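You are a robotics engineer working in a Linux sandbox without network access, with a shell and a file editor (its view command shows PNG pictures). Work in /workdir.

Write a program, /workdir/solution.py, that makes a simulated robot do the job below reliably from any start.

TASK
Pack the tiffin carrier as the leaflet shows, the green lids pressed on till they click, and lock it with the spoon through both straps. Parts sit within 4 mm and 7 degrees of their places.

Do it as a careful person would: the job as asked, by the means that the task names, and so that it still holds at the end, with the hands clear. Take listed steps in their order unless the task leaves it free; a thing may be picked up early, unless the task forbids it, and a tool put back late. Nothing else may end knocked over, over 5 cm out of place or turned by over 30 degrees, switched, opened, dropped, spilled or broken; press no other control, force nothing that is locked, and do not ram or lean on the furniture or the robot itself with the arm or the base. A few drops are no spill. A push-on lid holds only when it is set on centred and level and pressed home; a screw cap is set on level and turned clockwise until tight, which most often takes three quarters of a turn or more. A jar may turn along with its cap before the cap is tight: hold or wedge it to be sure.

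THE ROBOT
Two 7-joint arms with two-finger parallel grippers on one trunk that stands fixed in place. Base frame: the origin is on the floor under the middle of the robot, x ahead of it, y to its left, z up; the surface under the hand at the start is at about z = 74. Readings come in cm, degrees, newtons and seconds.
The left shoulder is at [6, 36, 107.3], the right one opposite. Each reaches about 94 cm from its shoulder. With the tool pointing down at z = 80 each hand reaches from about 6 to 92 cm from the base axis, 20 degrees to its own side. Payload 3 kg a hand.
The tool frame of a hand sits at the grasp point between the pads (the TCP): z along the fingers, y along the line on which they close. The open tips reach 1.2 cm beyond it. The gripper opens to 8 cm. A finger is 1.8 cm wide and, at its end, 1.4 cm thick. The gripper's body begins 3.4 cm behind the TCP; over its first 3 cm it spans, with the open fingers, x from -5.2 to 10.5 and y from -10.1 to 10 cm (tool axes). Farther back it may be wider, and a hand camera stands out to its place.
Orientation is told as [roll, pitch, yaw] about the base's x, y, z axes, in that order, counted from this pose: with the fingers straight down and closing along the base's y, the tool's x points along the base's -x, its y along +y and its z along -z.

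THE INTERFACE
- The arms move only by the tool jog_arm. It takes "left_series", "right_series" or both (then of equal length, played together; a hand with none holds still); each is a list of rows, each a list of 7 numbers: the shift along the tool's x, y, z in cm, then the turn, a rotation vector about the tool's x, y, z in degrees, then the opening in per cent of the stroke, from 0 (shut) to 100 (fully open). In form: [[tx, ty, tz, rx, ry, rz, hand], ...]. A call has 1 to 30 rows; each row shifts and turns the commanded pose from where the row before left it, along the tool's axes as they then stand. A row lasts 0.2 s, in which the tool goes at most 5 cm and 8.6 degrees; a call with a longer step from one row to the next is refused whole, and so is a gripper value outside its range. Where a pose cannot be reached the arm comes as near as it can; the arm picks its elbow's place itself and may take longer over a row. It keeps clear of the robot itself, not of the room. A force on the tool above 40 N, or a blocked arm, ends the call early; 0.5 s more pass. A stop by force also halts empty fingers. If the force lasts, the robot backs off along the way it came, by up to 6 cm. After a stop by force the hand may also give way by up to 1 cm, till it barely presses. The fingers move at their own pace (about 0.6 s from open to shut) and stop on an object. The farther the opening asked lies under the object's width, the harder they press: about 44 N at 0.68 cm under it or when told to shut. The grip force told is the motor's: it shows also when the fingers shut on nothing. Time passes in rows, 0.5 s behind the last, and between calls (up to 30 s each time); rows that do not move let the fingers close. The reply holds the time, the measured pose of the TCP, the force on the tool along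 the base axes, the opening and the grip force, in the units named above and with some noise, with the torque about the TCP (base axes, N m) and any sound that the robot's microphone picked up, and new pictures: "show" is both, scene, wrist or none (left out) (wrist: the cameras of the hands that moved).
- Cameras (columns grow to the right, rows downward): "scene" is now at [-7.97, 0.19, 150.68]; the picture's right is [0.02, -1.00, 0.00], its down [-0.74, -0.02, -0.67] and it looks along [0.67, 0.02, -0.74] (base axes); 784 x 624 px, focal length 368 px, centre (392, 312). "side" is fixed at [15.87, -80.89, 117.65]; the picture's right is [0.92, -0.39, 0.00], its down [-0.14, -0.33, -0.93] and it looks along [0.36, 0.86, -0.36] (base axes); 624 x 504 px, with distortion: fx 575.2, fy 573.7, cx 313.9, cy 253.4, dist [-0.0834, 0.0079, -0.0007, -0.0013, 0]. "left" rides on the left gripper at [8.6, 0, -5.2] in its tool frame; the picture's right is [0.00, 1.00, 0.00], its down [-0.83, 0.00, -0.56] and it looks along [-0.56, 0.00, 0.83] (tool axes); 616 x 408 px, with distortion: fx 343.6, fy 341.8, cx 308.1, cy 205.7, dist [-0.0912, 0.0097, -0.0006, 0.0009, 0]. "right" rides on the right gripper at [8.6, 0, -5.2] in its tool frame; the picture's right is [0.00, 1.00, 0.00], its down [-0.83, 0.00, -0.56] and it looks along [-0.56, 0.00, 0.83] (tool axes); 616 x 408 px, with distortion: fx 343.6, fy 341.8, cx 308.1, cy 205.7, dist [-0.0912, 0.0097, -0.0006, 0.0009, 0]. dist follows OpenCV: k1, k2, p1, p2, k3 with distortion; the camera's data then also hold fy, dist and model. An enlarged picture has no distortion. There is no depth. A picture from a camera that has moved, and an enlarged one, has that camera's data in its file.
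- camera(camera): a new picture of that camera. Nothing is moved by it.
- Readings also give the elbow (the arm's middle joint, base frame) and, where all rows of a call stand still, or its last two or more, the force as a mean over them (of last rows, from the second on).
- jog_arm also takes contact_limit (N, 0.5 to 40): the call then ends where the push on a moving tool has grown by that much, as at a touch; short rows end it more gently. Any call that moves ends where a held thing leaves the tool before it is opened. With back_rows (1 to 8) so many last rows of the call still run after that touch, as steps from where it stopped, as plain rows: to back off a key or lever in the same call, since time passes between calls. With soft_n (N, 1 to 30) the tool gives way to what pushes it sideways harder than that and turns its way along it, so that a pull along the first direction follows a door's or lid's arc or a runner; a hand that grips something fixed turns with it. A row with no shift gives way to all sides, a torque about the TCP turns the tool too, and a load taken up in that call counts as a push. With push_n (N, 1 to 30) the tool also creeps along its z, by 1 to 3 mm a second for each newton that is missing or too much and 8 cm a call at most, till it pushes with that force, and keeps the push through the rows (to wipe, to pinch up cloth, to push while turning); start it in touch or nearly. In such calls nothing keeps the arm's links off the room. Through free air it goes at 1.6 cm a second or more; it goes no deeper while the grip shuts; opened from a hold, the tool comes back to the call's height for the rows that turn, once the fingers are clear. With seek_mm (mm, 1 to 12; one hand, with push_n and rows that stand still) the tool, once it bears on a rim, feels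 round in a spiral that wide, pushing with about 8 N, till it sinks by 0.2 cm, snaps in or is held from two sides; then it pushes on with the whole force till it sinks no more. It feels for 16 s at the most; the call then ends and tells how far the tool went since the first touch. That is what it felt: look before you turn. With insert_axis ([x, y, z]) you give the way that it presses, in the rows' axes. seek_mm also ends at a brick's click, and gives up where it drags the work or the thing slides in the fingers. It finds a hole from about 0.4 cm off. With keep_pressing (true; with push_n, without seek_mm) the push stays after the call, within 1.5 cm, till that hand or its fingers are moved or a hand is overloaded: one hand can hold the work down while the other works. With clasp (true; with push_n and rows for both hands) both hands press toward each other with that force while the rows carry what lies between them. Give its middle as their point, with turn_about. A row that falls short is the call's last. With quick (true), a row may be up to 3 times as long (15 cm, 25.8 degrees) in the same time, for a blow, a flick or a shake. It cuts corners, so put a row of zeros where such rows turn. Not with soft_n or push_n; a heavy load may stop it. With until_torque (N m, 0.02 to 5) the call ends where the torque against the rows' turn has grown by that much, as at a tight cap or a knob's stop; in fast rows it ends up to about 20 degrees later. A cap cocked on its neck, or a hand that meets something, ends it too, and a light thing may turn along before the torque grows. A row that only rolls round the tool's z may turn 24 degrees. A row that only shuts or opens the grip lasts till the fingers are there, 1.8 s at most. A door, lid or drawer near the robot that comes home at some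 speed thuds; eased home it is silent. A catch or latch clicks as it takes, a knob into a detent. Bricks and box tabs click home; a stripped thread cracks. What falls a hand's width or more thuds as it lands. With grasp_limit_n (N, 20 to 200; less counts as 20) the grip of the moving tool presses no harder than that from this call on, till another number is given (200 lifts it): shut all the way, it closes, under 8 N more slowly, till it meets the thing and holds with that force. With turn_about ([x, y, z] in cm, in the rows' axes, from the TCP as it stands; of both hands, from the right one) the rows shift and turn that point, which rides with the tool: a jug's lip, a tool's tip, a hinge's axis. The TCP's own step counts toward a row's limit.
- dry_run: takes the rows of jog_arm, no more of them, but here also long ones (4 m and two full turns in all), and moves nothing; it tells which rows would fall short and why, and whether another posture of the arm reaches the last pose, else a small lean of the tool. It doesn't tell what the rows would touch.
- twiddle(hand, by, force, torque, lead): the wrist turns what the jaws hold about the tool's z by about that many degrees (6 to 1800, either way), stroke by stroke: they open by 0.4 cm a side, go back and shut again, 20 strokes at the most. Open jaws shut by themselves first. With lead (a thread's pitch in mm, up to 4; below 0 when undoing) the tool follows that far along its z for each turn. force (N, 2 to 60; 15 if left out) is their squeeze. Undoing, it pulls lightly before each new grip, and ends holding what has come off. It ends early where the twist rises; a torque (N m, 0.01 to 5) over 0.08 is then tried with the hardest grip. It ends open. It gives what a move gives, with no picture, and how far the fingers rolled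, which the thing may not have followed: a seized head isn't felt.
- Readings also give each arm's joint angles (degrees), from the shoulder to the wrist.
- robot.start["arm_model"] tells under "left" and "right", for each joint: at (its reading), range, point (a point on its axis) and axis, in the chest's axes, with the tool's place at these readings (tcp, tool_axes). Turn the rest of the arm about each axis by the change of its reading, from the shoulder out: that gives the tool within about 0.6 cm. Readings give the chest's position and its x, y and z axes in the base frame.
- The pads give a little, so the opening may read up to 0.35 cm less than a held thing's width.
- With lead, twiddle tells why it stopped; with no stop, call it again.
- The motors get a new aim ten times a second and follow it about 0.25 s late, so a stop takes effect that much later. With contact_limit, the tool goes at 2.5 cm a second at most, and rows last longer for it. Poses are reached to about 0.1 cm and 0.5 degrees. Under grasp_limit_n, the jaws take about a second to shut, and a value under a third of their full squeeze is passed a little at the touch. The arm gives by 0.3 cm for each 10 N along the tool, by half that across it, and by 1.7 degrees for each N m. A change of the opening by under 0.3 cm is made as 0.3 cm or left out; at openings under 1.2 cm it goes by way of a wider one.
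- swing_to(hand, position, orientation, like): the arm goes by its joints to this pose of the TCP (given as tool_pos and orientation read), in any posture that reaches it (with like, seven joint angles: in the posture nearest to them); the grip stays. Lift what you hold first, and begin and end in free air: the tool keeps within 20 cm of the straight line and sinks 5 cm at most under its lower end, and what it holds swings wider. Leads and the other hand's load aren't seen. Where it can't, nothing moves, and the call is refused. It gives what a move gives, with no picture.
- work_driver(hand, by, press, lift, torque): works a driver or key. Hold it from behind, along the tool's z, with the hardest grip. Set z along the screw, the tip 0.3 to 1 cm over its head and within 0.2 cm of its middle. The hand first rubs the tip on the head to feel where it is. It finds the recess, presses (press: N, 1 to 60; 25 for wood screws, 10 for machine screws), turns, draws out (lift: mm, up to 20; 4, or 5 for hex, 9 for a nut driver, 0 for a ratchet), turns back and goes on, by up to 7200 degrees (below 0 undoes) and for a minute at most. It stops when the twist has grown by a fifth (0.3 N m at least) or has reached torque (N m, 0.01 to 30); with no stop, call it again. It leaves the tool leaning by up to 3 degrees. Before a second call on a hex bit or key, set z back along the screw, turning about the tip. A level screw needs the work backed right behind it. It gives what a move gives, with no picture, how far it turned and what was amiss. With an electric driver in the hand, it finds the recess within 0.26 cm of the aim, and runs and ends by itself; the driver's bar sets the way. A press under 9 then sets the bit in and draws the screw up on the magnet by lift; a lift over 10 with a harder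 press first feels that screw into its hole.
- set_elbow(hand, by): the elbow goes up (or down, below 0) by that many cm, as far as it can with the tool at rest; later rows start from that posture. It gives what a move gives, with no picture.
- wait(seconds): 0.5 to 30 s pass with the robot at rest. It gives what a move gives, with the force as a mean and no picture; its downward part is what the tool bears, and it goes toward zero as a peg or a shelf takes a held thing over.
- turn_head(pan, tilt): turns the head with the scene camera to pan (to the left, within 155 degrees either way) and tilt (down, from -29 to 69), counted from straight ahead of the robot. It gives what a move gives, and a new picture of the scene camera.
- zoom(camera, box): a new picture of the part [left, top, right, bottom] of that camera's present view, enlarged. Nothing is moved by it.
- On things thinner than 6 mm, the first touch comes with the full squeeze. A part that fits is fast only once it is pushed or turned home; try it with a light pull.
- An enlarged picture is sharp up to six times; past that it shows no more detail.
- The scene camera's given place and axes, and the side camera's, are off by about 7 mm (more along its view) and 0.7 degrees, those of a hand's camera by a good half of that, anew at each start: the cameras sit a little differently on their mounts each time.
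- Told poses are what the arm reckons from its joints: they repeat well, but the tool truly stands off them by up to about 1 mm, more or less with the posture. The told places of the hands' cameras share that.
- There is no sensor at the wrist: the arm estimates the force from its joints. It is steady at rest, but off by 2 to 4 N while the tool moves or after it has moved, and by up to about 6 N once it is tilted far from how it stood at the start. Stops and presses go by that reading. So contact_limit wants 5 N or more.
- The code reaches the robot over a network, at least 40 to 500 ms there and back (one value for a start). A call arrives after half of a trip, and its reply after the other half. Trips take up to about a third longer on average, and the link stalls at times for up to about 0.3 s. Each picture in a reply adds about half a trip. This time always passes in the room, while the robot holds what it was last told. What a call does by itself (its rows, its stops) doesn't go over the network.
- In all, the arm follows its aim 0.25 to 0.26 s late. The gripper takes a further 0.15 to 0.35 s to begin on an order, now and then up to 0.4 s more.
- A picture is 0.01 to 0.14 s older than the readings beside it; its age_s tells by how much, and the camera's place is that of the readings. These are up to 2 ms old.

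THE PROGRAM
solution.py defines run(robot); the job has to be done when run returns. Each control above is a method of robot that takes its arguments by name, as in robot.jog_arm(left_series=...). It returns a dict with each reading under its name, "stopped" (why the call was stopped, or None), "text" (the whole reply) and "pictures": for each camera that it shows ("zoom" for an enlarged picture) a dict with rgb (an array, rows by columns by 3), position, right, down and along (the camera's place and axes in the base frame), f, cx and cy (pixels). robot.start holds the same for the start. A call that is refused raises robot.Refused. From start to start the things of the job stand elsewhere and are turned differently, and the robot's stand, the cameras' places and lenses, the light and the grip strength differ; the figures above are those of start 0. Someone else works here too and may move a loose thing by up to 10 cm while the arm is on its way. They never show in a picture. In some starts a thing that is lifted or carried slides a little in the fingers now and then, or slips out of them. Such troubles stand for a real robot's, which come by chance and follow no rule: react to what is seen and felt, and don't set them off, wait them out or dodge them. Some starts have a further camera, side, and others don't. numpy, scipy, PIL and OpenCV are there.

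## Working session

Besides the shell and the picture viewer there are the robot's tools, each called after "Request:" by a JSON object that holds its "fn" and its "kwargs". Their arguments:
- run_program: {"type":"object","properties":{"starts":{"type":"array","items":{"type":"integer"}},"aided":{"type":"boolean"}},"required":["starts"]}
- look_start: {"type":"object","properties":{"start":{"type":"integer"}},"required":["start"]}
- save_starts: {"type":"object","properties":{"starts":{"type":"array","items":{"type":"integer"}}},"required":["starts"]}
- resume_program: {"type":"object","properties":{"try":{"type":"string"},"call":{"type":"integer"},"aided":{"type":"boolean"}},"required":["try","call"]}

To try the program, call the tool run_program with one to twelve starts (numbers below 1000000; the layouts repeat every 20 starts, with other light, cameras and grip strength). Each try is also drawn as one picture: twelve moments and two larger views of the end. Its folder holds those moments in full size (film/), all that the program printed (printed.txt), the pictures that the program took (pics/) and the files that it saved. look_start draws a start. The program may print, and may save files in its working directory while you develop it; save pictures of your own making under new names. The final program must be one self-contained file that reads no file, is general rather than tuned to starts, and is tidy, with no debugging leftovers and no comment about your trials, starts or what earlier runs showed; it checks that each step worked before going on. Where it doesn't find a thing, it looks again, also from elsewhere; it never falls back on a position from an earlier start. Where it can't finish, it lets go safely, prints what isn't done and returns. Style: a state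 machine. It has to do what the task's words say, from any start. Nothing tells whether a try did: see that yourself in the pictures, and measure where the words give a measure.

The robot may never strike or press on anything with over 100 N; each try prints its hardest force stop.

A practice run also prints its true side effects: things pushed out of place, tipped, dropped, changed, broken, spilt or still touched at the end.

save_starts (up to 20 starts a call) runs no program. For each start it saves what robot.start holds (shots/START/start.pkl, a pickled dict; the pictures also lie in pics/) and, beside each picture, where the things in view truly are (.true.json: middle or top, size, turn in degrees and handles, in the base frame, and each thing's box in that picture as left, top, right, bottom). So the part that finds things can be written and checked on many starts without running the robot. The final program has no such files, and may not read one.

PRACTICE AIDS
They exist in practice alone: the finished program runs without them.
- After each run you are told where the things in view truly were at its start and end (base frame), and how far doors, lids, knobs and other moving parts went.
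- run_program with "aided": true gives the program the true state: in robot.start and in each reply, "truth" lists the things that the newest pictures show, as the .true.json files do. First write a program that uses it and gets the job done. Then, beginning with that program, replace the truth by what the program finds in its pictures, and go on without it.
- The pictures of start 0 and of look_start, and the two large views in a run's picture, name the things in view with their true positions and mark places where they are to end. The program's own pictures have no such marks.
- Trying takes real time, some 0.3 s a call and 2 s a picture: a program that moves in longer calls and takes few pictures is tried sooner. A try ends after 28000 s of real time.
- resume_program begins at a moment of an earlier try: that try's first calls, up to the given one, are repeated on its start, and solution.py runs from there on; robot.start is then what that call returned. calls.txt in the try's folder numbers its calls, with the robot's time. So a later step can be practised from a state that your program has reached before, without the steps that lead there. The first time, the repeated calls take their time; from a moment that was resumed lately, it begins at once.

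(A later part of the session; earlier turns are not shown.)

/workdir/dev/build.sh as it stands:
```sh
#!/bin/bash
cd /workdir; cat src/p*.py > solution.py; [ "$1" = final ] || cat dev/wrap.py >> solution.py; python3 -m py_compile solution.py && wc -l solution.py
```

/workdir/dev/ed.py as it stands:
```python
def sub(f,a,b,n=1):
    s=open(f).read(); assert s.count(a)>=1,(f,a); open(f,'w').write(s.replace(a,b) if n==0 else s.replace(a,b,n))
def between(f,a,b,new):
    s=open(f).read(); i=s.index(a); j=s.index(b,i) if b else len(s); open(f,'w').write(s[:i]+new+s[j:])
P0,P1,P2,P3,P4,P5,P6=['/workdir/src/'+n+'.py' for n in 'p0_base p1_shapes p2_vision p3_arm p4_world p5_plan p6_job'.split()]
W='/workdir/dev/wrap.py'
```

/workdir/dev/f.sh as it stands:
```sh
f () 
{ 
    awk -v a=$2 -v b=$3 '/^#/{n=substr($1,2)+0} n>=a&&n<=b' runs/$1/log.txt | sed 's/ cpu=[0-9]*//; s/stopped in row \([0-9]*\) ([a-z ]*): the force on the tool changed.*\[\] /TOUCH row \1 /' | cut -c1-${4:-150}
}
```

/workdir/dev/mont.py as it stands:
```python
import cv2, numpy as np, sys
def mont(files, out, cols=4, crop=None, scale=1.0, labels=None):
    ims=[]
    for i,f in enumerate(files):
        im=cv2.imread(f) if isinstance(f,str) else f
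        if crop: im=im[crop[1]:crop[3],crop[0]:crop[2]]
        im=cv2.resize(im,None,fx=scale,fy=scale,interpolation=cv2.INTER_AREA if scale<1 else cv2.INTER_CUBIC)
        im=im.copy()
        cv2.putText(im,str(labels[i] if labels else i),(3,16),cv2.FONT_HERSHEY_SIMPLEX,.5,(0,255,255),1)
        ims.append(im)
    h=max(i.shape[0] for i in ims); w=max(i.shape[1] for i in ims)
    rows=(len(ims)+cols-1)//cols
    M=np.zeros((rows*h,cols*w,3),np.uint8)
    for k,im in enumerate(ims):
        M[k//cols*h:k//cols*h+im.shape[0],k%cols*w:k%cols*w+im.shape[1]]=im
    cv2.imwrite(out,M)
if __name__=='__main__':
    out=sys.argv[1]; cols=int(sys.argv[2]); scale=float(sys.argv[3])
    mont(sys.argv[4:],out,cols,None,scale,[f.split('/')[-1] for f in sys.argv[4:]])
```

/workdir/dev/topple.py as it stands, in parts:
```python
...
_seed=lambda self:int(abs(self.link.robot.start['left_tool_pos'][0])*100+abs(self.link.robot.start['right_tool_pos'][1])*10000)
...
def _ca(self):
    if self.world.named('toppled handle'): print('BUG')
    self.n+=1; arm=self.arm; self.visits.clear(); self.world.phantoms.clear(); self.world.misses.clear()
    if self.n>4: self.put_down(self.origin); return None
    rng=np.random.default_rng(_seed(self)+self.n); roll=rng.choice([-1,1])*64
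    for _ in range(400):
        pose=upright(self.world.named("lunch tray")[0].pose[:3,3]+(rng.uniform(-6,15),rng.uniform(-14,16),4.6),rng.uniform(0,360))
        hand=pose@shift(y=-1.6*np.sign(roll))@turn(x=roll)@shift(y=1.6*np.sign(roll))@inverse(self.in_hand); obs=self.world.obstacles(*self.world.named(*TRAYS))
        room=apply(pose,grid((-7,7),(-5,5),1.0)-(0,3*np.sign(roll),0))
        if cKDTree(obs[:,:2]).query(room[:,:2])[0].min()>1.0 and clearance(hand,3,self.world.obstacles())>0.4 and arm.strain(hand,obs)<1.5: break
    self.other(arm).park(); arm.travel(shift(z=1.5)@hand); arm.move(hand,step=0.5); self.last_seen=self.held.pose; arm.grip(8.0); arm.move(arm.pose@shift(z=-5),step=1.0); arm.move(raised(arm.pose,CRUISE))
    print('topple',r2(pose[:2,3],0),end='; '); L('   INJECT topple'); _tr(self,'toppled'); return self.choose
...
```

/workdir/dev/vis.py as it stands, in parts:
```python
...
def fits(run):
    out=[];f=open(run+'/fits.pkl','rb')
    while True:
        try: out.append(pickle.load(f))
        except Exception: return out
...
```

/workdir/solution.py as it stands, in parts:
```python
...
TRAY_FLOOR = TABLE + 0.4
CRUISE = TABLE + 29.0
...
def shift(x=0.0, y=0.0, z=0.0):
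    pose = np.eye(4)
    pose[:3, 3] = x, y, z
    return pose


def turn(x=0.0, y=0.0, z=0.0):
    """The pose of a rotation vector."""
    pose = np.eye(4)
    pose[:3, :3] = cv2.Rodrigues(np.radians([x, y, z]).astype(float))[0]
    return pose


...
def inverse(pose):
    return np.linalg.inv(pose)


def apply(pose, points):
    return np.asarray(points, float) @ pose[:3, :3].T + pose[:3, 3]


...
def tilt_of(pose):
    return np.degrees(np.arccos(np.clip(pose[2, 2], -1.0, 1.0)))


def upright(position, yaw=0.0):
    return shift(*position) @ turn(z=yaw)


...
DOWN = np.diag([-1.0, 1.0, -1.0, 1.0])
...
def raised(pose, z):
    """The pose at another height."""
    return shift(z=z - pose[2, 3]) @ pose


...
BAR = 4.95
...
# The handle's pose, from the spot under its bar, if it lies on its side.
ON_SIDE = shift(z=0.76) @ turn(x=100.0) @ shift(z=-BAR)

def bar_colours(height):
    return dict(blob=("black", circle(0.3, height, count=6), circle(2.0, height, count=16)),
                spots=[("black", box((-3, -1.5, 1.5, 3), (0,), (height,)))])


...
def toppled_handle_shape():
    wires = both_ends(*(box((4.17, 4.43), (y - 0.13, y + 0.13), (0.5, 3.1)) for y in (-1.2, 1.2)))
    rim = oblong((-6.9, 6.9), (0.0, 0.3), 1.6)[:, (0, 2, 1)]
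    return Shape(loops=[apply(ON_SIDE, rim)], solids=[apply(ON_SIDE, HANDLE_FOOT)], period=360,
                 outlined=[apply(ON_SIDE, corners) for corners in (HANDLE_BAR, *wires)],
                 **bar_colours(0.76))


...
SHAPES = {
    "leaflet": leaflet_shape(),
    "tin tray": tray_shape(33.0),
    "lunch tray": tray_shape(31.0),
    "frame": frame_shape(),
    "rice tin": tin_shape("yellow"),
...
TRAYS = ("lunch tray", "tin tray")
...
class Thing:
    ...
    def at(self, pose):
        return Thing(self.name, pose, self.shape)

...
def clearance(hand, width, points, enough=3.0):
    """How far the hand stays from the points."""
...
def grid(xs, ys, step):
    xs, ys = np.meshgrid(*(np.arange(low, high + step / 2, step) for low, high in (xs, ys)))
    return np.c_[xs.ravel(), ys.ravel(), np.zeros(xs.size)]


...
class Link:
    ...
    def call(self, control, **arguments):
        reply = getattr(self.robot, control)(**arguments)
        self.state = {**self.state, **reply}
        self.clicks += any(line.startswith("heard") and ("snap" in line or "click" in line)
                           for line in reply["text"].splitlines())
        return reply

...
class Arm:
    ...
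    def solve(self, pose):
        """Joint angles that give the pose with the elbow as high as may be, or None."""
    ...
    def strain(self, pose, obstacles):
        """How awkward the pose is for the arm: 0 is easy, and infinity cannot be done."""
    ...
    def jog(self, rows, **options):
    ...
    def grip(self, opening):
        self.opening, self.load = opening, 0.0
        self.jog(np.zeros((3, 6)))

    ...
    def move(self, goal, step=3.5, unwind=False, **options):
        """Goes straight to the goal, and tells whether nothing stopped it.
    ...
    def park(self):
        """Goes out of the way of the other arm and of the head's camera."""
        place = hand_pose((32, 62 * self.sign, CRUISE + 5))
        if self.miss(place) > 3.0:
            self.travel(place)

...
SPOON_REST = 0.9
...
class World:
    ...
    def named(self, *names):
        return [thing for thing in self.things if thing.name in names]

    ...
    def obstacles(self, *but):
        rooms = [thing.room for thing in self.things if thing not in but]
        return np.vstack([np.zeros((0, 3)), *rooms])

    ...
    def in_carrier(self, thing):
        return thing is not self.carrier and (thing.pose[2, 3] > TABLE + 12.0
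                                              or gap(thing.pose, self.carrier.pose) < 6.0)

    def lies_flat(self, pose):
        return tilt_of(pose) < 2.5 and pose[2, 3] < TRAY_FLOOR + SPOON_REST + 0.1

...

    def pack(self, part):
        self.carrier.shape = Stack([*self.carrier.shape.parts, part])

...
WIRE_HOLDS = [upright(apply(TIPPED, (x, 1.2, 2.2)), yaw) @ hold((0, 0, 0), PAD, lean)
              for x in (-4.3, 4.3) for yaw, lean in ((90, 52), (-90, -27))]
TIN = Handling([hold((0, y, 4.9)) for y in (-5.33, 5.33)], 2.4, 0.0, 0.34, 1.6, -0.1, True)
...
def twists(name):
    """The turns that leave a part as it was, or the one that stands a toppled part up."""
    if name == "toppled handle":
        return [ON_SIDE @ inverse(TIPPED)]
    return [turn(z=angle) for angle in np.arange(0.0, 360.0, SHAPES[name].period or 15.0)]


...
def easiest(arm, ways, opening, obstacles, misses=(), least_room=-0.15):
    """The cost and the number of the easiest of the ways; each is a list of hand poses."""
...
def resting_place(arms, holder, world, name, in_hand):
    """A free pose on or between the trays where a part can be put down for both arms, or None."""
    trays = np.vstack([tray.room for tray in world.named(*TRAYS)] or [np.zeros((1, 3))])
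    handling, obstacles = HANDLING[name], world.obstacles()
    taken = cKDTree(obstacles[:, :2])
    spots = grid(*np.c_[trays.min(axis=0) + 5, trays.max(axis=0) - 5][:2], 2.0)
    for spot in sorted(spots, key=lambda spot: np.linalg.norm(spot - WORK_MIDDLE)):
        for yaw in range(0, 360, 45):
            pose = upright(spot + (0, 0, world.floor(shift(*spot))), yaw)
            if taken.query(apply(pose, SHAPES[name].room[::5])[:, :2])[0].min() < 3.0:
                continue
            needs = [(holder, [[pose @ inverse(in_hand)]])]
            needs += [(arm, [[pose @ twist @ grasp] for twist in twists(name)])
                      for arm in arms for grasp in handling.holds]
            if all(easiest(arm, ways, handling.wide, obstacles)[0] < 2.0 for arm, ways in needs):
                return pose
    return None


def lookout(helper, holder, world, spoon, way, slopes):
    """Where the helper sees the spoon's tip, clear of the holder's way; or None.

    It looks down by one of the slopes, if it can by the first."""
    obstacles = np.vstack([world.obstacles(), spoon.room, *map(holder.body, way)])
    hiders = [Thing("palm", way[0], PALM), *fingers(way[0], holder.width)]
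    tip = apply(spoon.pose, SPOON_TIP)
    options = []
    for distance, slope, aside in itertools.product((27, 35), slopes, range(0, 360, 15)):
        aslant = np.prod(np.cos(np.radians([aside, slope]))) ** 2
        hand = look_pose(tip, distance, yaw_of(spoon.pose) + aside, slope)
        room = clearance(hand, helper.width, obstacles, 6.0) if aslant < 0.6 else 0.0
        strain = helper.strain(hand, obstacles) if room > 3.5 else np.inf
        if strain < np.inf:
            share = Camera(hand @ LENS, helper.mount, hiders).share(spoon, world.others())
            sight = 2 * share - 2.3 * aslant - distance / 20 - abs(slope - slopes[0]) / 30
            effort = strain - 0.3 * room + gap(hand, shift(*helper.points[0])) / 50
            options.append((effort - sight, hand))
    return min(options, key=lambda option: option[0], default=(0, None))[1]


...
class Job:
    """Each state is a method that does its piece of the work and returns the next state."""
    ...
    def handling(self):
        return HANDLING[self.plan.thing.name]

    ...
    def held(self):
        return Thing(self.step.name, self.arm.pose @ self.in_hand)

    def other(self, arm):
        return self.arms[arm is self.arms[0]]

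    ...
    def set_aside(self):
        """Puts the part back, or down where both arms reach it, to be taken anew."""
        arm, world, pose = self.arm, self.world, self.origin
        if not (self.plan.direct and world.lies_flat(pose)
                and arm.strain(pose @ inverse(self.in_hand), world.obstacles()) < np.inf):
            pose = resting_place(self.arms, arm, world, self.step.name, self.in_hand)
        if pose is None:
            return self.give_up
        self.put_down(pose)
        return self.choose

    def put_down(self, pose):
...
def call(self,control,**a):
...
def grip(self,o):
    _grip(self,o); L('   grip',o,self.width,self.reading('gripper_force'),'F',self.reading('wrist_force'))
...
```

Request:
{"fn": "run_program", "kwargs": {"starts": [6,158], "aided": true}}

```text
start 6: the program ran to its end; ended at 469 s after 213 calls; force stops 0; side effects: none; picture: runs/044_start6/film.png
truly, at the start (base frame, cm): tiffin carrier frame middle [53.8, -10.6, 83.3], turned 19.0 degrees; rice tin middle [37.4, 10.2, 77.0], turned -93.0 degrees; small inner plate middle [54.0, -44.5, 75.2], turned -90.0 degrees; empty tiffin tin middle [38.3, 26.5, 77.0], turned -93.0 degrees; empty tiffin tin middle [53.0, 9.3, 77.0], turned -93.0 degrees; tiffin lid middle [53.8, 25.7, 75.6], turned -93.0 degrees; tiffin handle middle [55.8, -28.9, 77.3], turned -90.0 degrees; long locking spoon middle [33.3, -35.8, 75.7], turned -90.0 degrees; chutney pot middle [40.3, -24.7, 75.7], turned -90.0 degrees; small white idli middle [41.8, -39.7, 75.5], turned -90.0 degrees; chutney pot middle [40.3, -32.2, 75.7], turned -90.0 degrees; small white idli middle [41.8, -47.2, 75.5], turned -90.0 degrees; green pot lid middle [48.1, -24.7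, 74.9], turned -90.0 degrees; green pot lid middle [48.1, -32.2, 74.9], turned -90.0 degrees; lunch tray middle [44.8, -35.7, 74.9], turned -90.0 degrees; tin tray middle [45.6, 17.9, 74.7], turned -93.0 degrees
truly, at the end (base frame, cm): tiffin carrier frame middle [53.6, -10.0, 83.3], turned 13.0 degrees; rice tin middle [37.3, 10.4, 77.0], turned -93.0 degrees; small inner plate middle [54.2, -44.9, 75.2], turned -89.0 degrees; empty tiffin tin middle [38.3, 26.5, 77.0], turned -93.0 degrees; empty tiffin tin middle [53.0, 9.3, 77.0], turned -93.0 degrees; tiffin lid middle [53.8, 25.7, 75.6], turned -93.0 degrees; tiffin handle middle [37.9, -6.3, 76.9], turned -175.0 degrees; long locking spoon middle [33.3, -35.8, 75.7], turned -90.0 degrees; chutney pot middle [40.3, -24.7, 75.7], turned -90.0 degrees; small white idli middle [41.8, -39.7, 75.5], turned -90.0 degrees; chutney pot middle [40.3, -32.2, 75.7], turned -90.0 degrees; small white idli middle [41.8, -47.2, 75.5], turned -90.0 degrees; green pot lid middle [48.1, -23.7, 74.9], turned -92.0 degrees; green pot lid middle [47.1, -31.8, 74.9], turned -90.0 degrees; tin tray middle [45.6, 17.9, 74.7], turned -93.0 degrees; lunch tray middle [44.8, -35.7, 74.9], turned -90.0 degrees
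search handle #55; topple [52.0,-37.0]; search handle #82; rescue; set_aside handle #101; A move was held up.
topple [53.0,-28.0]; search handle #133; topple [55.0,-28.0]; search handle #163; rescue; set_aside handle #183; t=469 cpu=59 calls=213

start 158: the program ran to its end; ended at 252 s after 126 calls; force stops 1, the hardest at 55 N; side effects: none; picture: runs/044_start158/film.png
truly, at the start (base frame, cm): tiffin carrier frame middle [67.6, -8.5, 83.3], turned 8.0 degrees; rice tin middle [51.8, 8.9, 77.0], turned -90.0 degrees; small inner plate middle [69.0, -44.5, 75.2], turned -90.0 degrees; empty tiffin tin middle [51.9, 25.3, 77.0], turned -90.0 degrees; empty tiffin tin middle [67.4, 8.7, 77.0], turned -90.0 degrees; tiffin lid middle [65.2, 25.3, 75.6], turned 94.0 degrees; tiffin handle middle [70.8, -28.9, 77.3], turned -90.0 degrees; long locking spoon middle [48.3, -35.8, 75.7], turned -90.0 degrees; chutney pot middle [55.3, -24.7, 75.7], turned -90.0 degrees; small white idli middle [56.8, -39.7, 75.5], turned -90.0 degrees; chutney pot middle [55.3, -32.2, 75.7], turned -90.0 degrees; small white idli middle [56.8, -47.2, 75.5], turned -90.0 degrees; green pot lid middle [63.1, -24.7, 74.9], turned -90.0 degrees; green pot lid middle [63.1, -32.2, 74.9], turned -90.0 degrees; lunch tray middle [59.8, -35.7, 74.9], turned -90.0 degrees; tin tray middle [59.6, 17.0, 74.7], turned -90.0 degrees
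truly, at the end (base frame, cm): tiffin carrier frame middle [67.6, -8.5, 83.3], turned 8.0 degrees; rice tin middle [51.8, 8.9, 77.0], turned -90.0 degrees; small inner plate middle [69.0, -44.5, 75.2], turned -90.0 degrees; empty tiffin tin middle [51.9, 25.3, 77.0], turned -90.0 degrees; empty tiffin tin middle [67.4, 8.7, 77.0], turned -90.0 degrees; tiffin lid middle [65.2, 25.3, 75.6], turned 94.0 degrees; tiffin handle middle [70.1, -24.2, 78.4], turned -170.0 degrees; long locking spoon middle [48.3, -35.8, 75.7], turned -90.0 degrees; chutney pot middle [55.3, -24.7, 75.7], turned -90.0 degrees; small white idli middle [56.8, -39.7, 75.5], turned -90.0 degrees; chutney pot middle [52.4, -31.8, 75.7], turned -88.0 degrees; small white idli middle [56.8, -47.2, 75.5], turned -90.0 degrees; green pot lid middle [63.1, -24.7, 74.9], turned -90.0 degrees; green pot lid middle [63.1, -32.2, 74.9], turned -90.0 degrees; lunch tray middle [59.8, -35.7, 74.9], turned -90.0 degrees; tiffin leaflet middle [91.5, -1.5, 87.3], turned -101.0 degrees
A move was held up.
topple [66.0,-42.0]; search handle #67; A move was held up.
topple [70.0,-21.0]; search handle #97; t=252 cpu=43 calls=126
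```

```bash
cd /workdir; source dev/f.sh; V="loc p.* \(green\|chutney\|idli\|inner\|spoon\|carrier\|rice\|empty\|tiffin\)\|SLIDE\|CHOOSE\|LIFT\|GRASP\|APPROACH"; f 044_start6 70 215 150 | grep -v "$V"; echo; f 044_start158 50 200 150 | grep -v "$V" | head -50
```

```text
   grip 8.0 8.0 0.1 F [-0.4, -0.6, 2.6]
   INJECT topple
   TRUE toppled [51.0, -36.0, 75.8] tilt 95 yaw 35.0
#82 t=168 SEARCH handle
   fallen ['p23r', 'p24r'] handle [0.58,0.58,0.58] [50.0,-34.5,74.2] tilt 0 
   plan right cost 1.1 RESCUE lean -21 [50.0,-34.5,74.2] yaw -145 place [0.0,0.0,16.8] 0
   loc p25r toppled handle L0.43 q0.50 n209 d [-0.04,-0.07,0.17] -0.4  
   loc p26r toppled handle L0.50 q0.50 n338 d [0.15,0.08,-0.0] 0.6  
   feel -0.01 miss 0.08 F [3.3, -1.1, -0.1]
   grip 0.0 0.4 27.8 F [3.5, -0.9, 0.3]
#101 t=208 SET_ASIDE handle
   TRUE lifted [51.8, -35.7, 78.2] tilt 97 yaw 39.0
   feel 0.05 miss 0.10 F [2.0, 0.3, 3.2]
   grip 3.0 2.96 0.0 F [0.8, 0.6, 0.5]
   put at [39.5,-10.0,74.0] 135
   TRUE put [40.8, -9.0, 76.9] tilt 0 yaw -60.0
   plan left cost 0.0  lean 0 [39.5,-10.0,74.0] yaw -45 place [0.0,0.0,16.8] 0
   loc p27l handle L0.63 q0.81 n203 d [-0.26,-1.66,-0.0] -15.6 err[0.08,-0.01,-0.0] yaw-0.6 
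   loc p28l handle L0.82 q0.82 n375 d [-0.03,-0.01,0.01] -0.0 err[0.1,-0.03,0.01] yaw-0.6 
   feel 0.04 miss 0.07 F [0.8, -0.2, 0.1]
   grip 0.0 1.5 27.5 F [0.8, -0.2, 0.1]
     #125 jog_arm  ['far as the arm can: row 28 (row 28: the arm is stretched; short by 0.6 cm and 3.0 degrees)'] F [-2.9, -1.2, -1.2] [46.93, -38.68,
     #126 jog_arm  ['s far as the arm can: row 1 (row 1: the arm is stretched; short by 0.9 cm and 5.0 degrees)'] F [-1.8, -2.3, -1.6] [46.94, -38.66,
#126 t=268 BACK_OFF handle
   travel miss 0.13 [53.0,-23.0,84.0] [-2.0,74.0,63.0,98.0,40.0,4.0,-207.0]
   grip 8.0 8.0 0.1 F [1.4, -1.5, 0.3]
   INJECT topple
   TRUE toppled [53.4, -23.3, 78.1] tilt 7 yaw 164.0
#133 t=286 SEARCH handle
   swing False [32.0,62.0,108.0] [-45.0,-33.0,-0.0,149.0,0.0,63.0,-45.0] [-18.0,55.0,75.0,113.0,19.0,8.0,-173.0] dt 0
     #136 set_elbow  ['left hand out of reach, approached as far as the arm can: row 1'] F [0.8, -1.8, -0.7] [32.01, -61.98, 107.97]
   travel miss 0.08 [32.0,62.0,108.0] [-163.0,55.0,129.0,146.0,-41.0,80.0,-9.0]
   fallen ['p29r', 'p30r'] handle [0.79,0.79,0.79] [53.1,-23.4,75.2] tilt 7 err[-0.33,-0.1,0.76] yaw-0.8 TILT7
   plan right cost 0.0  lean 0 [53.1,-23.4,75.2] yaw -17 place [0.0,0.0,16.8] 0
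   loc p31r handle L0.79 q0.82 n206 d [-0.05,0.06,0.0] 0.2 err[-0.35,-0.03,0.76] yaw-0.6 TILT7 
   loc p32r handle L0.82 q0.82 n355 d [0.07,-0.01,0.0] -0.1 err[-0.29,-0.05,0.76] yaw-0.7 TILT7 
   feel -0.03 miss 0.04 F [1.8, -0.7, -0.3]
   grip 0.0 1.5 28.1 F [1.7, -0.8, -0.1]
   grip 8.0 8.0 0.0 F [1.8, -0.9, -1.0]
   INJECT topple
   TRUE toppled [53.2, -28.4, 75.8] tilt 95 yaw 77.0
#163 t=353 SEARCH handle
   fallen ['p33r', 'p34r'] handle [0.63,0.63,0.63] [51.1,-27.8,74.7] tilt 5 
   plan right cost 0.5 RESCUE lean 41 [51.1,-27.8,74.7] yaw -104 place [0.0,0.0,16.8] 0
   loc p35r toppled handle L0.51 q0.67 n214 d [0.07,0.01,-0.0] 0.5  
   loc p36r toppled handle L0.57 q0.57 n510 d [-0.13,0.16,-0.01] 0.1  
   feel -0.03 miss 0.06 F [1.6, -0.4, 0.3]
   grip 0.0 0.34 28.4 F [1.4, -0.4, 0.2]
#183 t=396 SET_ASIDE handle
   TRUE lifted [53.2, -29.1, 78.3] tilt 96 yaw 75.0
   feel -0.04 miss 0.08 F [2.9, -2.8, 2.1]
   grip 3.0 3.04 0.0 F [2.7, -2.2, 0.1]
   put at [37.5,-6.0,74.0] 0
   TRUE put [37.9, -6.3, 76.9] tilt 0 yaw -175.0
   plan left cost 0.0  lean 0 [37.5,-6.0,74.0] yaw 0 place [0.0,0.0,16.8] 0
   swing False [38.0,-6.0,103.0] [53.0,-1.0,-0.0,126.0,-0.0,55.0,53.0] [-163.0,56.0,129.0,146.0,-41.0,80.0,-9.0] dt 0
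   travel miss 0.18 [38.0,-6.0,103.0] [-82.0,2.0,136.0,126.0,-1.0,55.0,54.0]
   loc p37l handle L0.58 q0.80 n213 d [0.54,-0.24,-0.0] 4.7 err[0.16,0.07,-0.0] yaw-0.3 
   swing True [38.0,-6.0,103.0] [53.0,-0.0,-0.0,125.0,-0.0,55.0,58.0] [5.0,-1.0,48.0,125.0,0.0,55.0,57.0] dt 5
   loc p38l handle L0.57 q0.80 n372 d [-0.05,0.01,0.02] -0.0 err[0.11,0.08,0.02] yaw-0.3 
   feel -0.02 miss 0.04 F [1.6, -1.3, -0.5]
   grip 0.0 1.5 27.8 F [1.3, -1.1, -0.5]
   TRUE lifted [37.9, -6.2, 80.9] tilt 0 yaw -175.0
   feel 0.01 miss 0.03 F [2.4, -1.9, 0.2]
   grip 3.4 3.39 0.0 F [2.4, -1.9, 0.5]
   put at [38.0,-6.2,74.0] 5
   TRUE put [37.9, -6.3, 76.9] tilt 0 yaw -175.0

   feel -0.02 miss 0.06 F [0.8, -1.5, 1.5]
   grip 0.0 1.47 34.1 F [0.8, -1.5, 1.5]
     #58 jog_arm  ['s far as the arm can: row 6 (row 6: the arm is stretched; short by 0.4 cm and 6.0 degrees)'] F [-0.3, -0.6, -0.9] [72.26, -28.96, 
#58 t=104 BACK_OFF handle
     #62 set_elbow  ['right hand out of reach, approached as far as the arm can: row 1'] F [1.2, -1.4, -1.4] [60.78, -38.9, 102.94]
   travel miss 0.18 [61.0,-39.0,84.0] [86.0,88.0,-65.0,125.0,158.0,10.0,31.0]
     #64 jog_arm stopped in row 5 (right hand): the force on the tool passed its limit at 55 N (the reading [] F [2.4, -1.5, 3.4] [60.87, -39.06, 83.4
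   grip 8.0 8.01 0.0 F [1.3, -2.0, 0.3]
   INJECT topple
   TRUE toppled [64.0, -41.2, 77.5] tilt 7 yaw 59.0
#67 t=129 SEARCH handle
   swing False [62.0,-41.0,103.0] [-5.0,16.0,0.0,101.0,-0.0,82.0,0.0] [100.0,52.0,-84.0,138.0,125.0,-2.0,32.0] dt 0
   fallen ['p19r', 'p20r'] handle [0.78,0.78,0.78] [64.3,-41.3,74.6] tilt 7 err[0.31,-0.11,0.16] yaw0.4 TILT7
   plan right cost 0.1  lean 0 [64.3,-41.3,74.6] yaw 59 place [0.0,0.0,16.8] 0
   loc p21r handle L0.81 q0.82 n206 d [-0.0,0.01,0.0] 0.0 err[0.3,-0.11,0.16] yaw0.4 TILT7 
   loc p22r handle L0.78 q0.78 n374 d [0.01,0.01,-0.0] -0.0 err[0.29,-0.09,0.16] yaw0.4 TILT7 
   feel -0.04 miss 0.07 F [-1.3, -0.8, 0.3]
   grip 0.0 1.5 34.3 F [-1.2, -0.9, 0.4]
     #90 jog_arm  ['s far as the arm can: row 7 (row 7: the arm is stretched; short by 1.4 cm and 7.0 degrees)'] F [0.2, -1.0, 0.5] [71.14, -44.5, 102
#90 t=174 BACK_OFF handle
   grip 8.0 8.01 0.0 F [1.8, -0.5, -0.5]
   INJECT topple
   TRUE toppled [70.1, -24.2, 78.4] tilt 1 yaw -170.0
#97 t=194 SEARCH handle
   swing False [67.0,-23.0,103.0] [12.0,28.0,0.0,82.0,0.0,89.0,0.0] [-69.0,62.0,77.0,103.0,6.0,59.0,-185.0] dt 0
   fallen ['p23r', 'p24r'] handle [0.76,0.75,0.75] [70.1,-24.2,75.4] tilt 0 err[-0.02,-0.0,-0.01] yaw-0.2 TILT1
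   plan right cost 0.0  lean 0 [70.1,-24.2,75.4] yaw 10 place [0.0,0.0,16.8] 0
   loc p25r handle L0.71 q0.73 n165 d [0.62,-0.06,-0.99] 0.2 err[0.6,0.05,-1.0] yaw-0.1 TILT1 
   loc p26r handle L0.47 q0.47 n311 d [-0.28,-0.04,-0.01] -0.1 err[0.34,-0.03,-1.0] yaw-0.2 TILT1 
   feel -0.01 miss 0.04 F [-0.3, -2.6, 0.3]
   grip 0.0 1.47 34.2 F [-0.3, -2.3, 0.4]
   TRUE lifted [70.1, -24.3, 82.4] tilt 1 yaw -170.0
   feel -0.01 miss 0.04 F [-0.2, -1.5, -0.2]
   grip 3.4 3.39 0.1 F [-0.4, -1.3, 0.2]
   put at [70.4,-24.2,74.4] 10
   TRUE put [70.1, -24.2, 78.4] tilt 1 yaw -170.0
```

```bash
cd /workdir; cat > /tmp/e.py <<'E'
from ed import *
sub(P1,'ON_SIDE = shift(z=0.76) @ turn(x=100.0)','ON_SIDE = shift(z=1.16) @ turn(x=95.0)')
sub(P1,'bar_colours(0.76)','bar_colours(ON_SIDE[2, 3] + BAR * ON_SIDE[2, 2])')
sub(P1,'bar_colours(ON_SIDE[2, 3] + BAR * ON_SIDE[2, 2])','bar_colours(apply(ON_SIDE, (0, 0, BAR))[2])')
sub(P5,'((90, 52), (-90, -27))','((90, 48), (-90, -26))')
between(P4,'    def lies_flat','    def pack','''    def lies_flat(self, thing):
        height = thing.pose[2, 3] - SPOON_REST * (thing.name == "spoon")
        return tilt_of(thing.pose) < 2.5 and height < TRAY_FLOOR + 0.5

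    def levels(self, thing):
        """The heights at which the thing may stand."""
        if self.in_carrier(thing) or not self.lies_flat(thing):
            return [thing.pose[2, 3]]
        floor = self.floor(thing.pose)
        return [floor + SPOON_REST, floor] if thing.name == "spoon" else [floor]

''')
sub(P6,'world.lies_flat(pose)','world.lies_flat(self.held.at(pose))')
between(P5,'''        for yaw in range(0, 360, 45):
            pose = upright(spot''','def lookout','''        level = spot + (0, 0, world.floor(shift(*spot)))
        poses = [upright(level, yaw) for yaw in range(0, 360, 30)]
        poses = [pose for pose in poses
                 if taken.query(apply(pose, SHAPES[name].room[::5])[:, :2])[0].min() > 3.0]
        cost, index = easiest(holder, [[pose @ inverse(in_hand)] for pose in poses],
                              handling.wide, obstacles)
        if cost < 1.5 and all(
                easiest(arm, [[poses[index] @ twist @ grasp] for twist in twists(name)],
                        handling.wide, obstacles)[0] < 2.0
                for arm in arms for grasp in handling.holds):
            return poses[index]
    return None


''')
T='/workdir/dev/topple.py'
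between(T,'    rng=np.random.default_rng(_seed(self)+self.n)','; self.last_seen','''    rng=np.random.default_rng(_seed(self)+self.n); cands=[]
    for _ in range(600):
        roll=rng.choice([-1,1])*80
        pose=upright(self.world.named("lunch tray")[0].pose[:3,3]+(rng.uniform(-6,15),rng.uniform(-14,16),8.2),rng.uniform(0,360))
        hand=pose@shift(y=-1.6*np.sign(roll))@turn(x=roll)@shift(y=1.6*np.sign(roll))@inverse(self.in_hand); obs=self.world.obstacles(*self.world.named(*TRAYS))
        room=apply(pose,grid((-7,7),(-3,3),1.0)-(0,4*np.sign(roll),0))
        if cKDTree(obs[:,:2]).query(room[:,:2])[0].min()>1.0 and clearance(hand,3,self.world.obstacles())>1.0: cands.append((max(arm.strain(hand,obs),arm.strain(raised(hand,CRUISE),obs)),len(cands),hand))
    hand=min(cands)[2]; self.other(arm).park(); arm.move(raised(arm.pose,CRUISE+5)); up=raised(hand,CRUISE)
    self.link.call("swing_to",hand=arm.side,position=up[:3,3].tolist(),orientation=Rotation.from_matrix((up@DOWN)[:3,:3]).as_euler("xyz",True).tolist(),like=arm.solve(up).tolist()); arm.move(hand,step=1.5)''')
sub(T,"arm.grip(8.0); arm.move(arm.pose@shift(z=-5),step=1.0);","arm.opening=8.0; arm.load=0; arm.jog([[0,0,-2,0,0,0]]*3);")
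E
PYTHONPATH=dev python3 /tmp/e.py; dev/build.sh; cat dev/topple.py >> solution.py; python3 -m py_compile solution.py
```

```text
2238 solution.py
```

Request:
{"fn": "run_program", "kwargs": {"starts": [9,158], "aided": true}}

```text
start 9: the program ran to its end; ended at 243 s after 125 calls; force stops 0; side effects: tf handle is still touched; picture: runs/045_start9/film.png
truly, at the start (base frame, cm): tiffin carrier frame middle [63.1, -1.7, 83.3], turned 2.0 degrees; rice tin middle [46.4, 16.6, 77.0], turned -85.0 degrees; small inner plate middle [64.0, -39.5, 75.2], turned -90.0 degrees; empty tiffin tin middle [44.9, 33.0, 77.0], turned -85.0 degrees; empty tiffin tin middle [61.9, 18.0, 77.0], turned -85.0 degrees; tiffin lid middle [62.8, 33.6, 75.6], turned 22.0 degrees; tiffin handle middle [65.8, -23.9, 77.3], turned -90.0 degrees; long locking spoon middle [43.3, -30.8, 75.7], turned -90.0 degrees; chutney pot middle [50.3, -19.7, 75.7], turned -90.0 degrees; small white idli middle [76.0, -33.1, 75.1], turned -121.0 degrees; chutney pot middle [50.3, -27.2, 75.7], turned -90.0 degrees; small white idli middle [51.8, -42.2, 75.5], turned -90.0 degrees; green pot lid middle [58.1, -19.7, 74.9], turned -90.0 degrees; green pot lid middle [58.1, -27.2, 74.9], turned -90.0 degrees; lunch tray middle [54.8, -30.7, 74.9], turned -90.0 degrees; tin tray middle [53.4, 25.5, 74.7], turned -85.0 degrees
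truly, at the end (base frame, cm): tiffin carrier frame middle [63.1, -1.7, 83.3], turned 2.0 degrees; rice tin middle [46.4, 16.6, 77.0], turned -85.0 degrees; small inner plate middle [64.0, -39.5, 75.2], turned -90.0 degrees; empty tiffin tin middle [44.9, 33.0, 77.0], turned -85.0 degrees; empty tiffin tin middle [61.9, 18.0, 77.0], turned -85.0 degrees; tiffin lid middle [62.8, 33.6, 75.6], turned 22.0 degrees; tiffin handle middle [47.8, -0.1, 80.9], turned -38.0 degrees; long locking spoon middle [43.3, -30.8, 75.7], turned -90.0 degrees; chutney pot middle [50.3, -19.7, 75.7], turned -90.0 degrees; small white idli middle [76.0, -33.1, 75.1], turned -121.0 degrees; chutney pot middle [50.3, -27.2, 75.7], turned -90.0 degrees; small white idli middle [51.8, -42.2, 75.5], turned -90.0 degrees; green pot lid middle [58.1, -19.7, 74.9], turned -90.0 degrees; green pot lid middle [58.1, -27.2, 74.9], turned -90.0 degrees; tin tray middle [53.4, 25.5, 74.7], turned -85.0 degrees; lunch tray middle [54.8, -30.7, 74.9], turned -90.0 degrees
search handle #57; topple [68.0,-27.0]; search handle #82; rescue; set_aside handle #102; Traceback (most recent call last):
  File "solution.py", line 2236, in run
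    try: _run(robot)
         ~~~~^^^^^^^
  File "solution.py", line 2112, in run
    Job(robot).run()
    ~~~~~~~~~~~~~~^^
  File "solution.py", line 1551, in run
    state = state()
  File "solution.py", line 2267, in _ca
    hand=min(cands)[2]; self.other(arm).park(); arm.move(raised(arm.pose,CRUISE+5)); up=raised(hand,CRUISE)
         ~~~^^^^^^^
ValueError: min() iterable argument is empty

t=243 cpu=44 calls=125

start 158: the program ran to its end; ended at 191 s after 99 calls; force stops 0; side effects: tf handle is still touched; picture: runs/045_start158/film.png
truly, at the start (base frame, cm): tiffin carrier frame middle [67.6, -8.5, 83.3], turned 8.0 degrees; rice tin middle [51.8, 8.9, 77.0], turned -90.0 degrees; small inner plate middle [69.0, -44.5, 75.2], turned -90.0 degrees; empty tiffin tin middle [51.9, 25.3, 77.0], turned -90.0 degrees; empty tiffin tin middle [67.4, 8.7, 77.0], turned -90.0 degrees; tiffin lid middle [65.2, 25.3, 75.6], turned 94.0 degrees; tiffin handle middle [70.8, -28.9, 77.3], turned -90.0 degrees; long locking spoon middle [48.3, -35.8, 75.7], turned -90.0 degrees; chutney pot middle [55.3, -24.7, 75.7], turned -90.0 degrees; small white idli middle [56.8, -39.7, 75.5], turned -90.0 degrees; chutney pot middle [55.3, -32.2, 75.7], turned -90.0 degrees; small white idli middle [56.8, -47.2, 75.5], turned -90.0 degrees; green pot lid middle [63.1, -24.7, 74.9], turned -90.0 degrees; green pot lid middle [63.1, -32.2, 74.9], turned -90.0 degrees; lunch tray middle [59.8, -35.7, 74.9], turned -90.0 degrees; tin tray middle [59.6, 17.0, 74.7], turned -90.0 degrees
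truly, at the end (base frame, cm): tiffin carrier frame middle [67.6, -8.5, 83.3], turned 8.0 degrees; rice tin middle [51.8, 9.3, 77.0], turned -91.0 degrees; small inner plate middle [69.0, -44.5, 75.2], turned -90.0 degrees; empty tiffin tin middle [51.9, 25.3, 77.0], turned -90.0 degrees; empty tiffin tin middle [67.4, 8.7, 77.0], turned -90.0 degrees; tiffin lid middle [65.2, 25.3, 75.6], turned 94.0 degrees; tiffin handle middle [48.3, -6.5, 105.7], turned 176.0 degrees; long locking spoon middle [48.3, -35.8, 75.7], turned -90.0 degrees; chutney pot middle [55.3, -24.7, 75.7], turned -90.0 degrees; small white idli middle [56.8, -39.7, 75.5], turned -90.0 degrees; chutney pot middle [55.3, -32.2, 75.7], turned -90.0 degrees; small white idli middle [56.8, -47.2, 75.5], turned -90.0 degrees; green pot lid middle [63.1, -24.7, 74.9], turned -90.0 degrees; green pot lid middle [63.1, -32.2, 74.9], turned -90.0 degrees; tin tray middle [59.6, 17.0, 74.7], turned -90.0 degrees
topple [68.0,-30.0]; search handle #60; rescue; set_aside handle #78; Traceback (most recent call last):
  File "solution.py", line 2236, in run
    try: _run(robot)
         ~~~~^^^^^^^
  File "solution.py", line 2112, in run
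    Job(robot).run()
    ~~~~~~~~~~~~~~^^
  File "solution.py", line 1551, in run
    state = state()
  File "solution.py", line 2268, in _ca
    self.link.call("swing_to",hand=arm.side,position=up[:3,3].tolist(),orientation=Rotation.from_matrix((up@DOWN)[:3,:3]).as_euler("xyz",True).tolist(),like=arm.solve(up).tolist()); arm.move(hand,step=1.5); self.last_seen=self.held.pose; arm.opening=8.0; arm.load=0; arm.jog([[0,0,-2,0,0,0]]*3); arm.move(raised(arm.pose,CRUISE))
                                                                                                                                                             ^^^^^^^^^^^^^^^^^^^^
AttributeError: 'NoneType' object has no attribute 'tolist'

t=191 cpu=34 calls=99
```

```bash
cd /workdir; source dev/f.sh; V="loc p.* \(green\|chutney\|idli\|inner\|spoon\|carrier\|rice\|empty\|tiffin\)\|SLIDE\|CHOOSE\|LIFT\|GRASP\|APPROACH\|^  File\|^    [a-z ~^]"; f 045_start9 75 215 150 | grep -v "$V"; echo; f 045_start158 55 200 150 | grep -v "$V" | head -50; sed -n 78,90p runs/045_start158/calls.txt | cut -c1-200; ls runs/045_start158/film
```

```text
   INJECT topple
   TRUE toppled [48.8, -11.3, 75.4] tilt 95 yaw 179.0
#82 t=153 SEARCH handle
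   fallen ['p23r', 'p24r'] handle [0.54,0.54,0.43] [48.8,-13.4,73.7] tilt 0 
   plan right cost 0.1 RESCUE lean -20 [48.8,-13.4,73.7] yaw -1 place [0.0,0.0,16.8] 0
   loc p25r toppled handle L0.51 q0.51 n210 d [-0.08,0.01,0.25] 0.1  
   loc p26r toppled handle L0.60 q0.60 n354 d [-0.11,-0.05,0.01] 0.0  
   feel -0.01 miss 0.04 F [-0.4, -0.7, 2.8]
   grip 0.0 0.38 38.9 F [-0.3, -0.5, 3.5]
#102 t=194 SET_ASIDE handle
   TRUE lifted [47.8, -11.2, 78.0] tilt 96 yaw -179.0
   feel 0.04 miss 0.08 F [0.7, 0.3, 4.0]
   grip 3.0 2.96 0.0 F [-0.8, -0.5, 3.6]
   put at [47.0,-1.0,74.0] 150
   TRUE put [47.8, 0.0, 76.9] tilt 0 yaw -38.0
   plan left cost 0.0  lean 0 [47.0,-1.0,74.0] yaw -30 place [0.0,0.0,16.8] 0
   swing True [42.0,-6.0,103.0] [49.0,3.0,-0.0,121.0,-0.0,56.0,19.0] [37.0,3.0,13.0,121.0,-1.0,56.0,20.0] dt 3
   loc p27l handle L0.71 q0.80 n177 d [-0.18,-1.25,0.0] -8.5 err[-0.06,-0.04,0.0] yaw-0.5 
   loc p28l handle L0.81 q0.81 n361 d [-0.07,-0.03,0.0] -0.0 err[0.01,-0.06,0.0] yaw-0.6 
   feel 0.05 miss 0.06 F [-0.3, 0.4, 0.2]
   grip 0.0 1.48 39.1 F [-0.5, -0.2, -0.3]
Traceback (most recent call last):
ValueError: min() iterable argument is empty


#60 t=113 SEARCH handle
   swing False [52.0,-21.0,103.0] [18.0,3.0,0.0,119.0,-0.0,78.0,0.0] [49.0,27.0,2.0,103.0,-58.0,110.0,50.0] dt 0
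   fallen ['p19r', 'p20r'] handle [0.64,0.63,0.62] [53.1,-13.5,73.9] tilt 0 
   plan right cost 0.3 RESCUE lean 37 [53.1,-13.5,73.9] yaw 15 place [0.0,0.0,16.8] 0
   loc p21r toppled handle L0.65 q0.67 n221 d [-0.04,-0.0,0.13] -0.0  
   loc p22r toppled handle L0.53 q0.53 n528 d [0.01,-0.01,-0.04] -0.1  
   feel 0.02 miss 0.05 F [0.6, -0.7, 0.3]
   grip 0.0 0.33 33.7 F [0.3, -0.5, 0.6]
#78 t=149 SET_ASIDE handle
   TRUE lifted [52.0, -11.5, 78.4] tilt 96 yaw -163.0
   feel 0.07 miss 0.09 F [-1.1, -1.3, 2.2]
   grip 3.0 3.04 0.1 F [-0.7, -1.0, 1.7]
   put at [48.5,-6.0,74.0] 0
   TRUE put [48.2, -6.5, 76.9] tilt 0 yaw 176.0
   plan right cost 0.1  lean 0 [48.5,-6.0,74.0] yaw 0 place [0.0,0.0,16.8] 0
   loc p23r handle L0.65 q0.85 n202 d [-0.32,-0.51,0.0] -3.9 err[-0.0,0.02,0.0] yaw0.1 
   loc p24r handle L0.84 q0.84 n369 d [0.01,0.02,0.0] -0.1 err[0.01,0.05,0.0] yaw0.1 
   feel -0.05 miss 0.07 F [-0.9, -1.3, 1.0]
   grip 0.0 1.5 33.6 F [-0.8, -1.3, 0.9]
Traceback (most recent call last):
AttributeError: 'NoneType' object has no attribute 'tolist'

78 149.0 s jog_arm
79 151.4 s jog_arm
80 154.5 s jog_arm
81 157.1 s jog_arm
82 160.2 s jog_arm
83 162.4 s jog_arm
84 163.9 s jog_arm
85 165.7 s jog_arm
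86 169.0 s jog_arm
87 171.4 s swing_to
88 171.4 s camera
89 172.5 s swing_to
90 174.9 s jog_arm
00_0s.png
01_18s.png
02_35s.png
03_47s.png
04_57s.png
05_69s.png
06_88s.png
07_109s.png
08_131s.png
09_149s.png
10_175s.png
11_191s.png
```

```bash
cd /workdir; cat > /tmp/t.py <<'E'
import sys; sys.path.insert(0,'/workdir/dev')
from vis import *
for r in fits('/workdir/runs/045_start158'):
    print(r['views'][0][0],r['state'],[t['centre'] for t in r['truth'] or [] if t['name']=='rice tin'],end=' | ')
E
python3 /tmp/t.py | fold -w 200 | tail -8; sed -n '/LIFT handle/,/INJECT/p' runs/045_start158/log.txt | head -12 | cut -c1-200
```

```text
p17r approach [[51.8, 8.9, 77.0]] | p17r approach [[51.8, 8.9, 77.0]] | p17r approach [[51.8, 8.9, 77.0]] | p17r approach [[51.8, 8.9, 77.0]] | p18r approach [[51.8, 8.9, 77.0]] | p21r approach [[51.8
, 9.3, 77.0]] | p21r approach [[51.8, 9.3, 77.0]] | p22r approach [[51.8, 9.3, 77.0]] | p23r approach [[51.8, 9.3, 77.0]] | p23r approach [[51.8, 9.3, 77.0]] | p24r approach [[51.8, 9.3, 77.0]] | #54 t=95 cpu=21 LIFT handle
     #57 SLIDE handle lift [-0.0,0.1,-0.0,80.0,-0.6] w 1.47 z 103
   INJECT topple
#77 t=147 cpu=32 LIFT handle
#78 t=149 cpu=32 SET_ASIDE handle
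   TRUE lifted [52.0, -11.5, 78.4] tilt 96 yaw -163.0
     #79 SLIDE handle set_aside [0.1,0.4,0.6,0.0,1.0] w 0.33 z 103
     #80 SLIDE handle set_aside [0.1,0.0,-0.1,-71.0,158.0] w 0.33 z 103
     #82 SLIDE handle set_aside [0.0,-0.3,-0.4,-2.0,5.1] w 0.33 z 78
     #83 SLIDE handle set_aside [-0.2,-0.3,-0.7,-2.0,8.7] w 0.33 z 78
   feel 0.07 miss 0.09 F [-1.1, -1.3, 2.2]
   grip 3.0 3.04 0.1 F [-0.7, -1.0, 1.7]
```

```bash
cd /workdir; cat > /tmp/e.py <<'E'
from ed import *
T='/workdir/dev/topple.py'
sub(T,"    hand=min(cands)[2];","    if not cands or min(cands)[0]==np.inf: self.put_down(self.origin); return None\n    hand=min(cands)[2];")
sub(T,"arm.opening=8.0; arm.load=0; arm.jog([[0,0,-2,0,0,0]]*3);","arm.grip(8.0); arm.jog([[0,0,-1,0,0,0]]*7);")
open(T,'a').write('''_bp2=best_plan
def best_plan(arms,world,step): return _bp2(arms[1:],world,step) or _bp2(arms,world,step)
_gu=Job.search
def _se(self):
    if self.visits[self.search]>2: return None
    return _gu(self)
Job.search=_se
''')
E
PYTHONPATH=dev python3 /tmp/e.py; dev/build.sh; cat dev/topple.py >> solution.py; python3 -m py_compile solution.py
```

```text
2238 solution.py
```

Request:
{"fn": "run_program", "kwargs": {"starts": [0,12], "aided": true}}

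```text
start 0: the program ran to its end; ended at 271 s after 108 calls; force stops 0; side effects: none; picture: runs/046_start0/film.png
truly, at the start (base frame, cm): tiffin carrier frame middle [61.7, 0.0, 83.3], turned 105.0 degrees; rice tin middle [46.0, 21.1, 77.0], turned -93.0 degrees; small inner plate middle [64.0, -34.5, 75.2], turned -90.0 degrees; empty tiffin tin middle [46.8, 37.5, 77.0], turned -93.0 degrees; empty tiffin tin middle [63.9, 20.8, 77.0], turned -77.0 degrees; tiffin lid middle [62.9, 39.1, 75.6], turned -175.0 degrees; tiffin handle middle [65.8, -18.9, 77.3], turned -90.0 degrees; long locking spoon middle [43.3, -25.8, 75.7], turned -90.0 degrees; chutney pot middle [50.3, -14.7, 75.7], turned -90.0 degrees; small white idli middle [51.8, -29.7, 75.5], turned -90.0 degrees; chutney pot middle [50.3, -22.2, 75.7], turned -90.0 degrees; small white idli middle [51.8, -37.2, 75.5], turned -90.0 degrees; green pot lid middle [58.1, -14.7, 74.9], turned -90.0 degrees; green pot lid middle [73.5, -23.9, 74.5], turned -95.0 degrees; lunch tray middle [54.8, -25.7, 74.9], turned -90.0 degrees; tin tray middle [54.2, 28.9, 74.7], turned -93.0 degrees
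truly, at the end (base frame, cm): tiffin carrier frame middle [61.7, 0.0, 83.3], turned 105.0 degrees; rice tin middle [46.0, 21.1, 77.0], turned -93.0 degrees; small inner plate middle [64.0, -34.5, 75.2], turned -90.0 degrees; empty tiffin tin middle [46.8, 37.5, 77.0], turned -93.0 degrees; empty tiffin tin middle [63.9, 20.8, 77.0], turned -77.0 degrees; tiffin lid middle [62.9, 39.1, 75.6], turned -175.0 degrees; tiffin handle middle [45.9, -6.5, 75.9], turned -144.0 degrees; long locking spoon middle [43.3, -25.8, 75.7], turned -90.0 degrees; chutney pot middle [50.3, -14.7, 75.7], turned -90.0 degrees; small white idli middle [51.8, -29.7, 75.5], turned -90.0 degrees; chutney pot middle [50.3, -22.2, 75.7], turned -90.0 degrees; small white idli middle [51.8, -37.2, 75.5], turned -90.0 degrees; green pot lid middle [58.1, -14.7, 74.9], turned -90.0 degrees; green pot lid middle [73.5, -23.9, 74.5], turned -95.0 degrees; lunch tray middle [54.8, -25.7, 74.9], turned -90.0 degrees; tiffin leaflet middle [86.8, 6.7, 87.3], turned -94.0 degrees
topple [69.0,-25.0]; search handle #64; rescue; Traceback (most recent call last):
  File "solution.py", line 2236, in run
    try: _run(robot)
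         ~~~~^^^^^^^
  File "solution.py", line 2112, in run
    Job(robot).run()
    ~~~~~~~~~~~~~~^^
  File "solution.py", line 1551, in run
    state = state()
  File "solution.py", line 2229, in g
    return f(self)
  File "solution.py", line 1739, in choose
    or rescue_plan(self.arms, self.world, self.step))
       ~~~~~~~~~~~^^^^^^^^^^^^^^^^^^^^^^^^^^^^^^^^^^
  File "solution.py", line 2216, in rescue_plan
    def rescue_plan(*a): print('rescue',end='; '); return best_plan(*a,f=_rp)
                                                          ~~~~~~~~~^^^^^^^^^^
TypeError: best_plan() got an unexpected keyword argument 'f'

t=270 cpu=85 calls=108

start 12: the program ran to its end; ended at 192 s after 86 calls; force stops 0; side effects: none; picture: runs/046_start12/film.png
truly, at the start (base frame, cm): tiffin carrier frame middle [54.8, -10.1, 83.3], turned 99.0 degrees; rice tin middle [44.3, 9.4, 77.0], turned -95.0 degrees; small inner plate middle [64.0, -44.5, 75.2], turned -90.0 degrees; empty tiffin tin middle [45.8, 25.8, 77.0], turned -95.0 degrees; empty tiffin tin middle [59.9, 8.1, 77.0], turned -95.0 degrees; tiffin lid middle [63.6, 26.3, 75.6], turned 141.0 degrees; tiffin handle middle [65.8, -28.9, 77.3], turned -90.0 degrees; long locking spoon middle [43.3, -35.8, 75.7], turned -90.0 degrees; chutney pot middle [50.3, -24.7, 75.7], turned -90.0 degrees; small white idli middle [51.8, -39.7, 75.5], turned -90.0 degrees; chutney pot middle [50.3, -32.2, 75.7], turned -90.0 degrees; small white idli middle [51.8, -47.2, 75.5], turned -90.0 degrees; green pot lid middle [58.1, -24.7, 74.9], turned -90.0 degrees; green pot lid middle [58.1, -32.2, 74.9], turned -90.0 degrees; lunch tray middle [54.8, -35.7, 74.9], turned -90.0 degrees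; tin tray middle [52.8, 16.9, 74.7], turned -95.0 degrees
truly, at the end (base frame, cm): tiffin carrier frame middle [54.8, -10.1, 83.3], turned 99.0 degrees; rice tin middle [44.3, 9.4, 77.0], turned -95.0 degrees; small inner plate middle [64.0, -44.5, 75.2], turned -90.0 degrees; empty tiffin tin middle [45.8, 25.8, 77.0], turned -95.0 degrees; empty tiffin tin middle [59.9, 8.1, 77.0], turned -95.0 degrees; tiffin lid middle [63.6, 26.3, 75.6], turned 141.0 degrees; tiffin handle middle [66.0, -28.8, 77.3], turned -90.0 degrees; long locking spoon middle [43.3, -35.8, 75.7], turned -90.0 degrees; chutney pot middle [50.3, -24.7, 75.7], turned -90.0 degrees; small white idli middle [51.8, -39.7, 75.5], turned -90.0 degrees; chutney pot middle [50.3, -32.2, 75.7], turned -90.0 degrees; small white idli middle [51.8, -47.2, 75.5], turned -90.0 degrees; green pot lid middle [58.1, -24.7, 74.9], turned -90.0 degrees; green pot lid middle [58.1, -32.2, 74.9], turned -90.0 degrees; lunch tray middle [54.8, -35.7, 74.9], turned -90.0 degrees; tiffin leaflet middle [85.9, -5.2, 87.3], turned -94.0 degrees
The handle slipped out of the hand.
search handle #59; t=192 cpu=34 calls=86
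```

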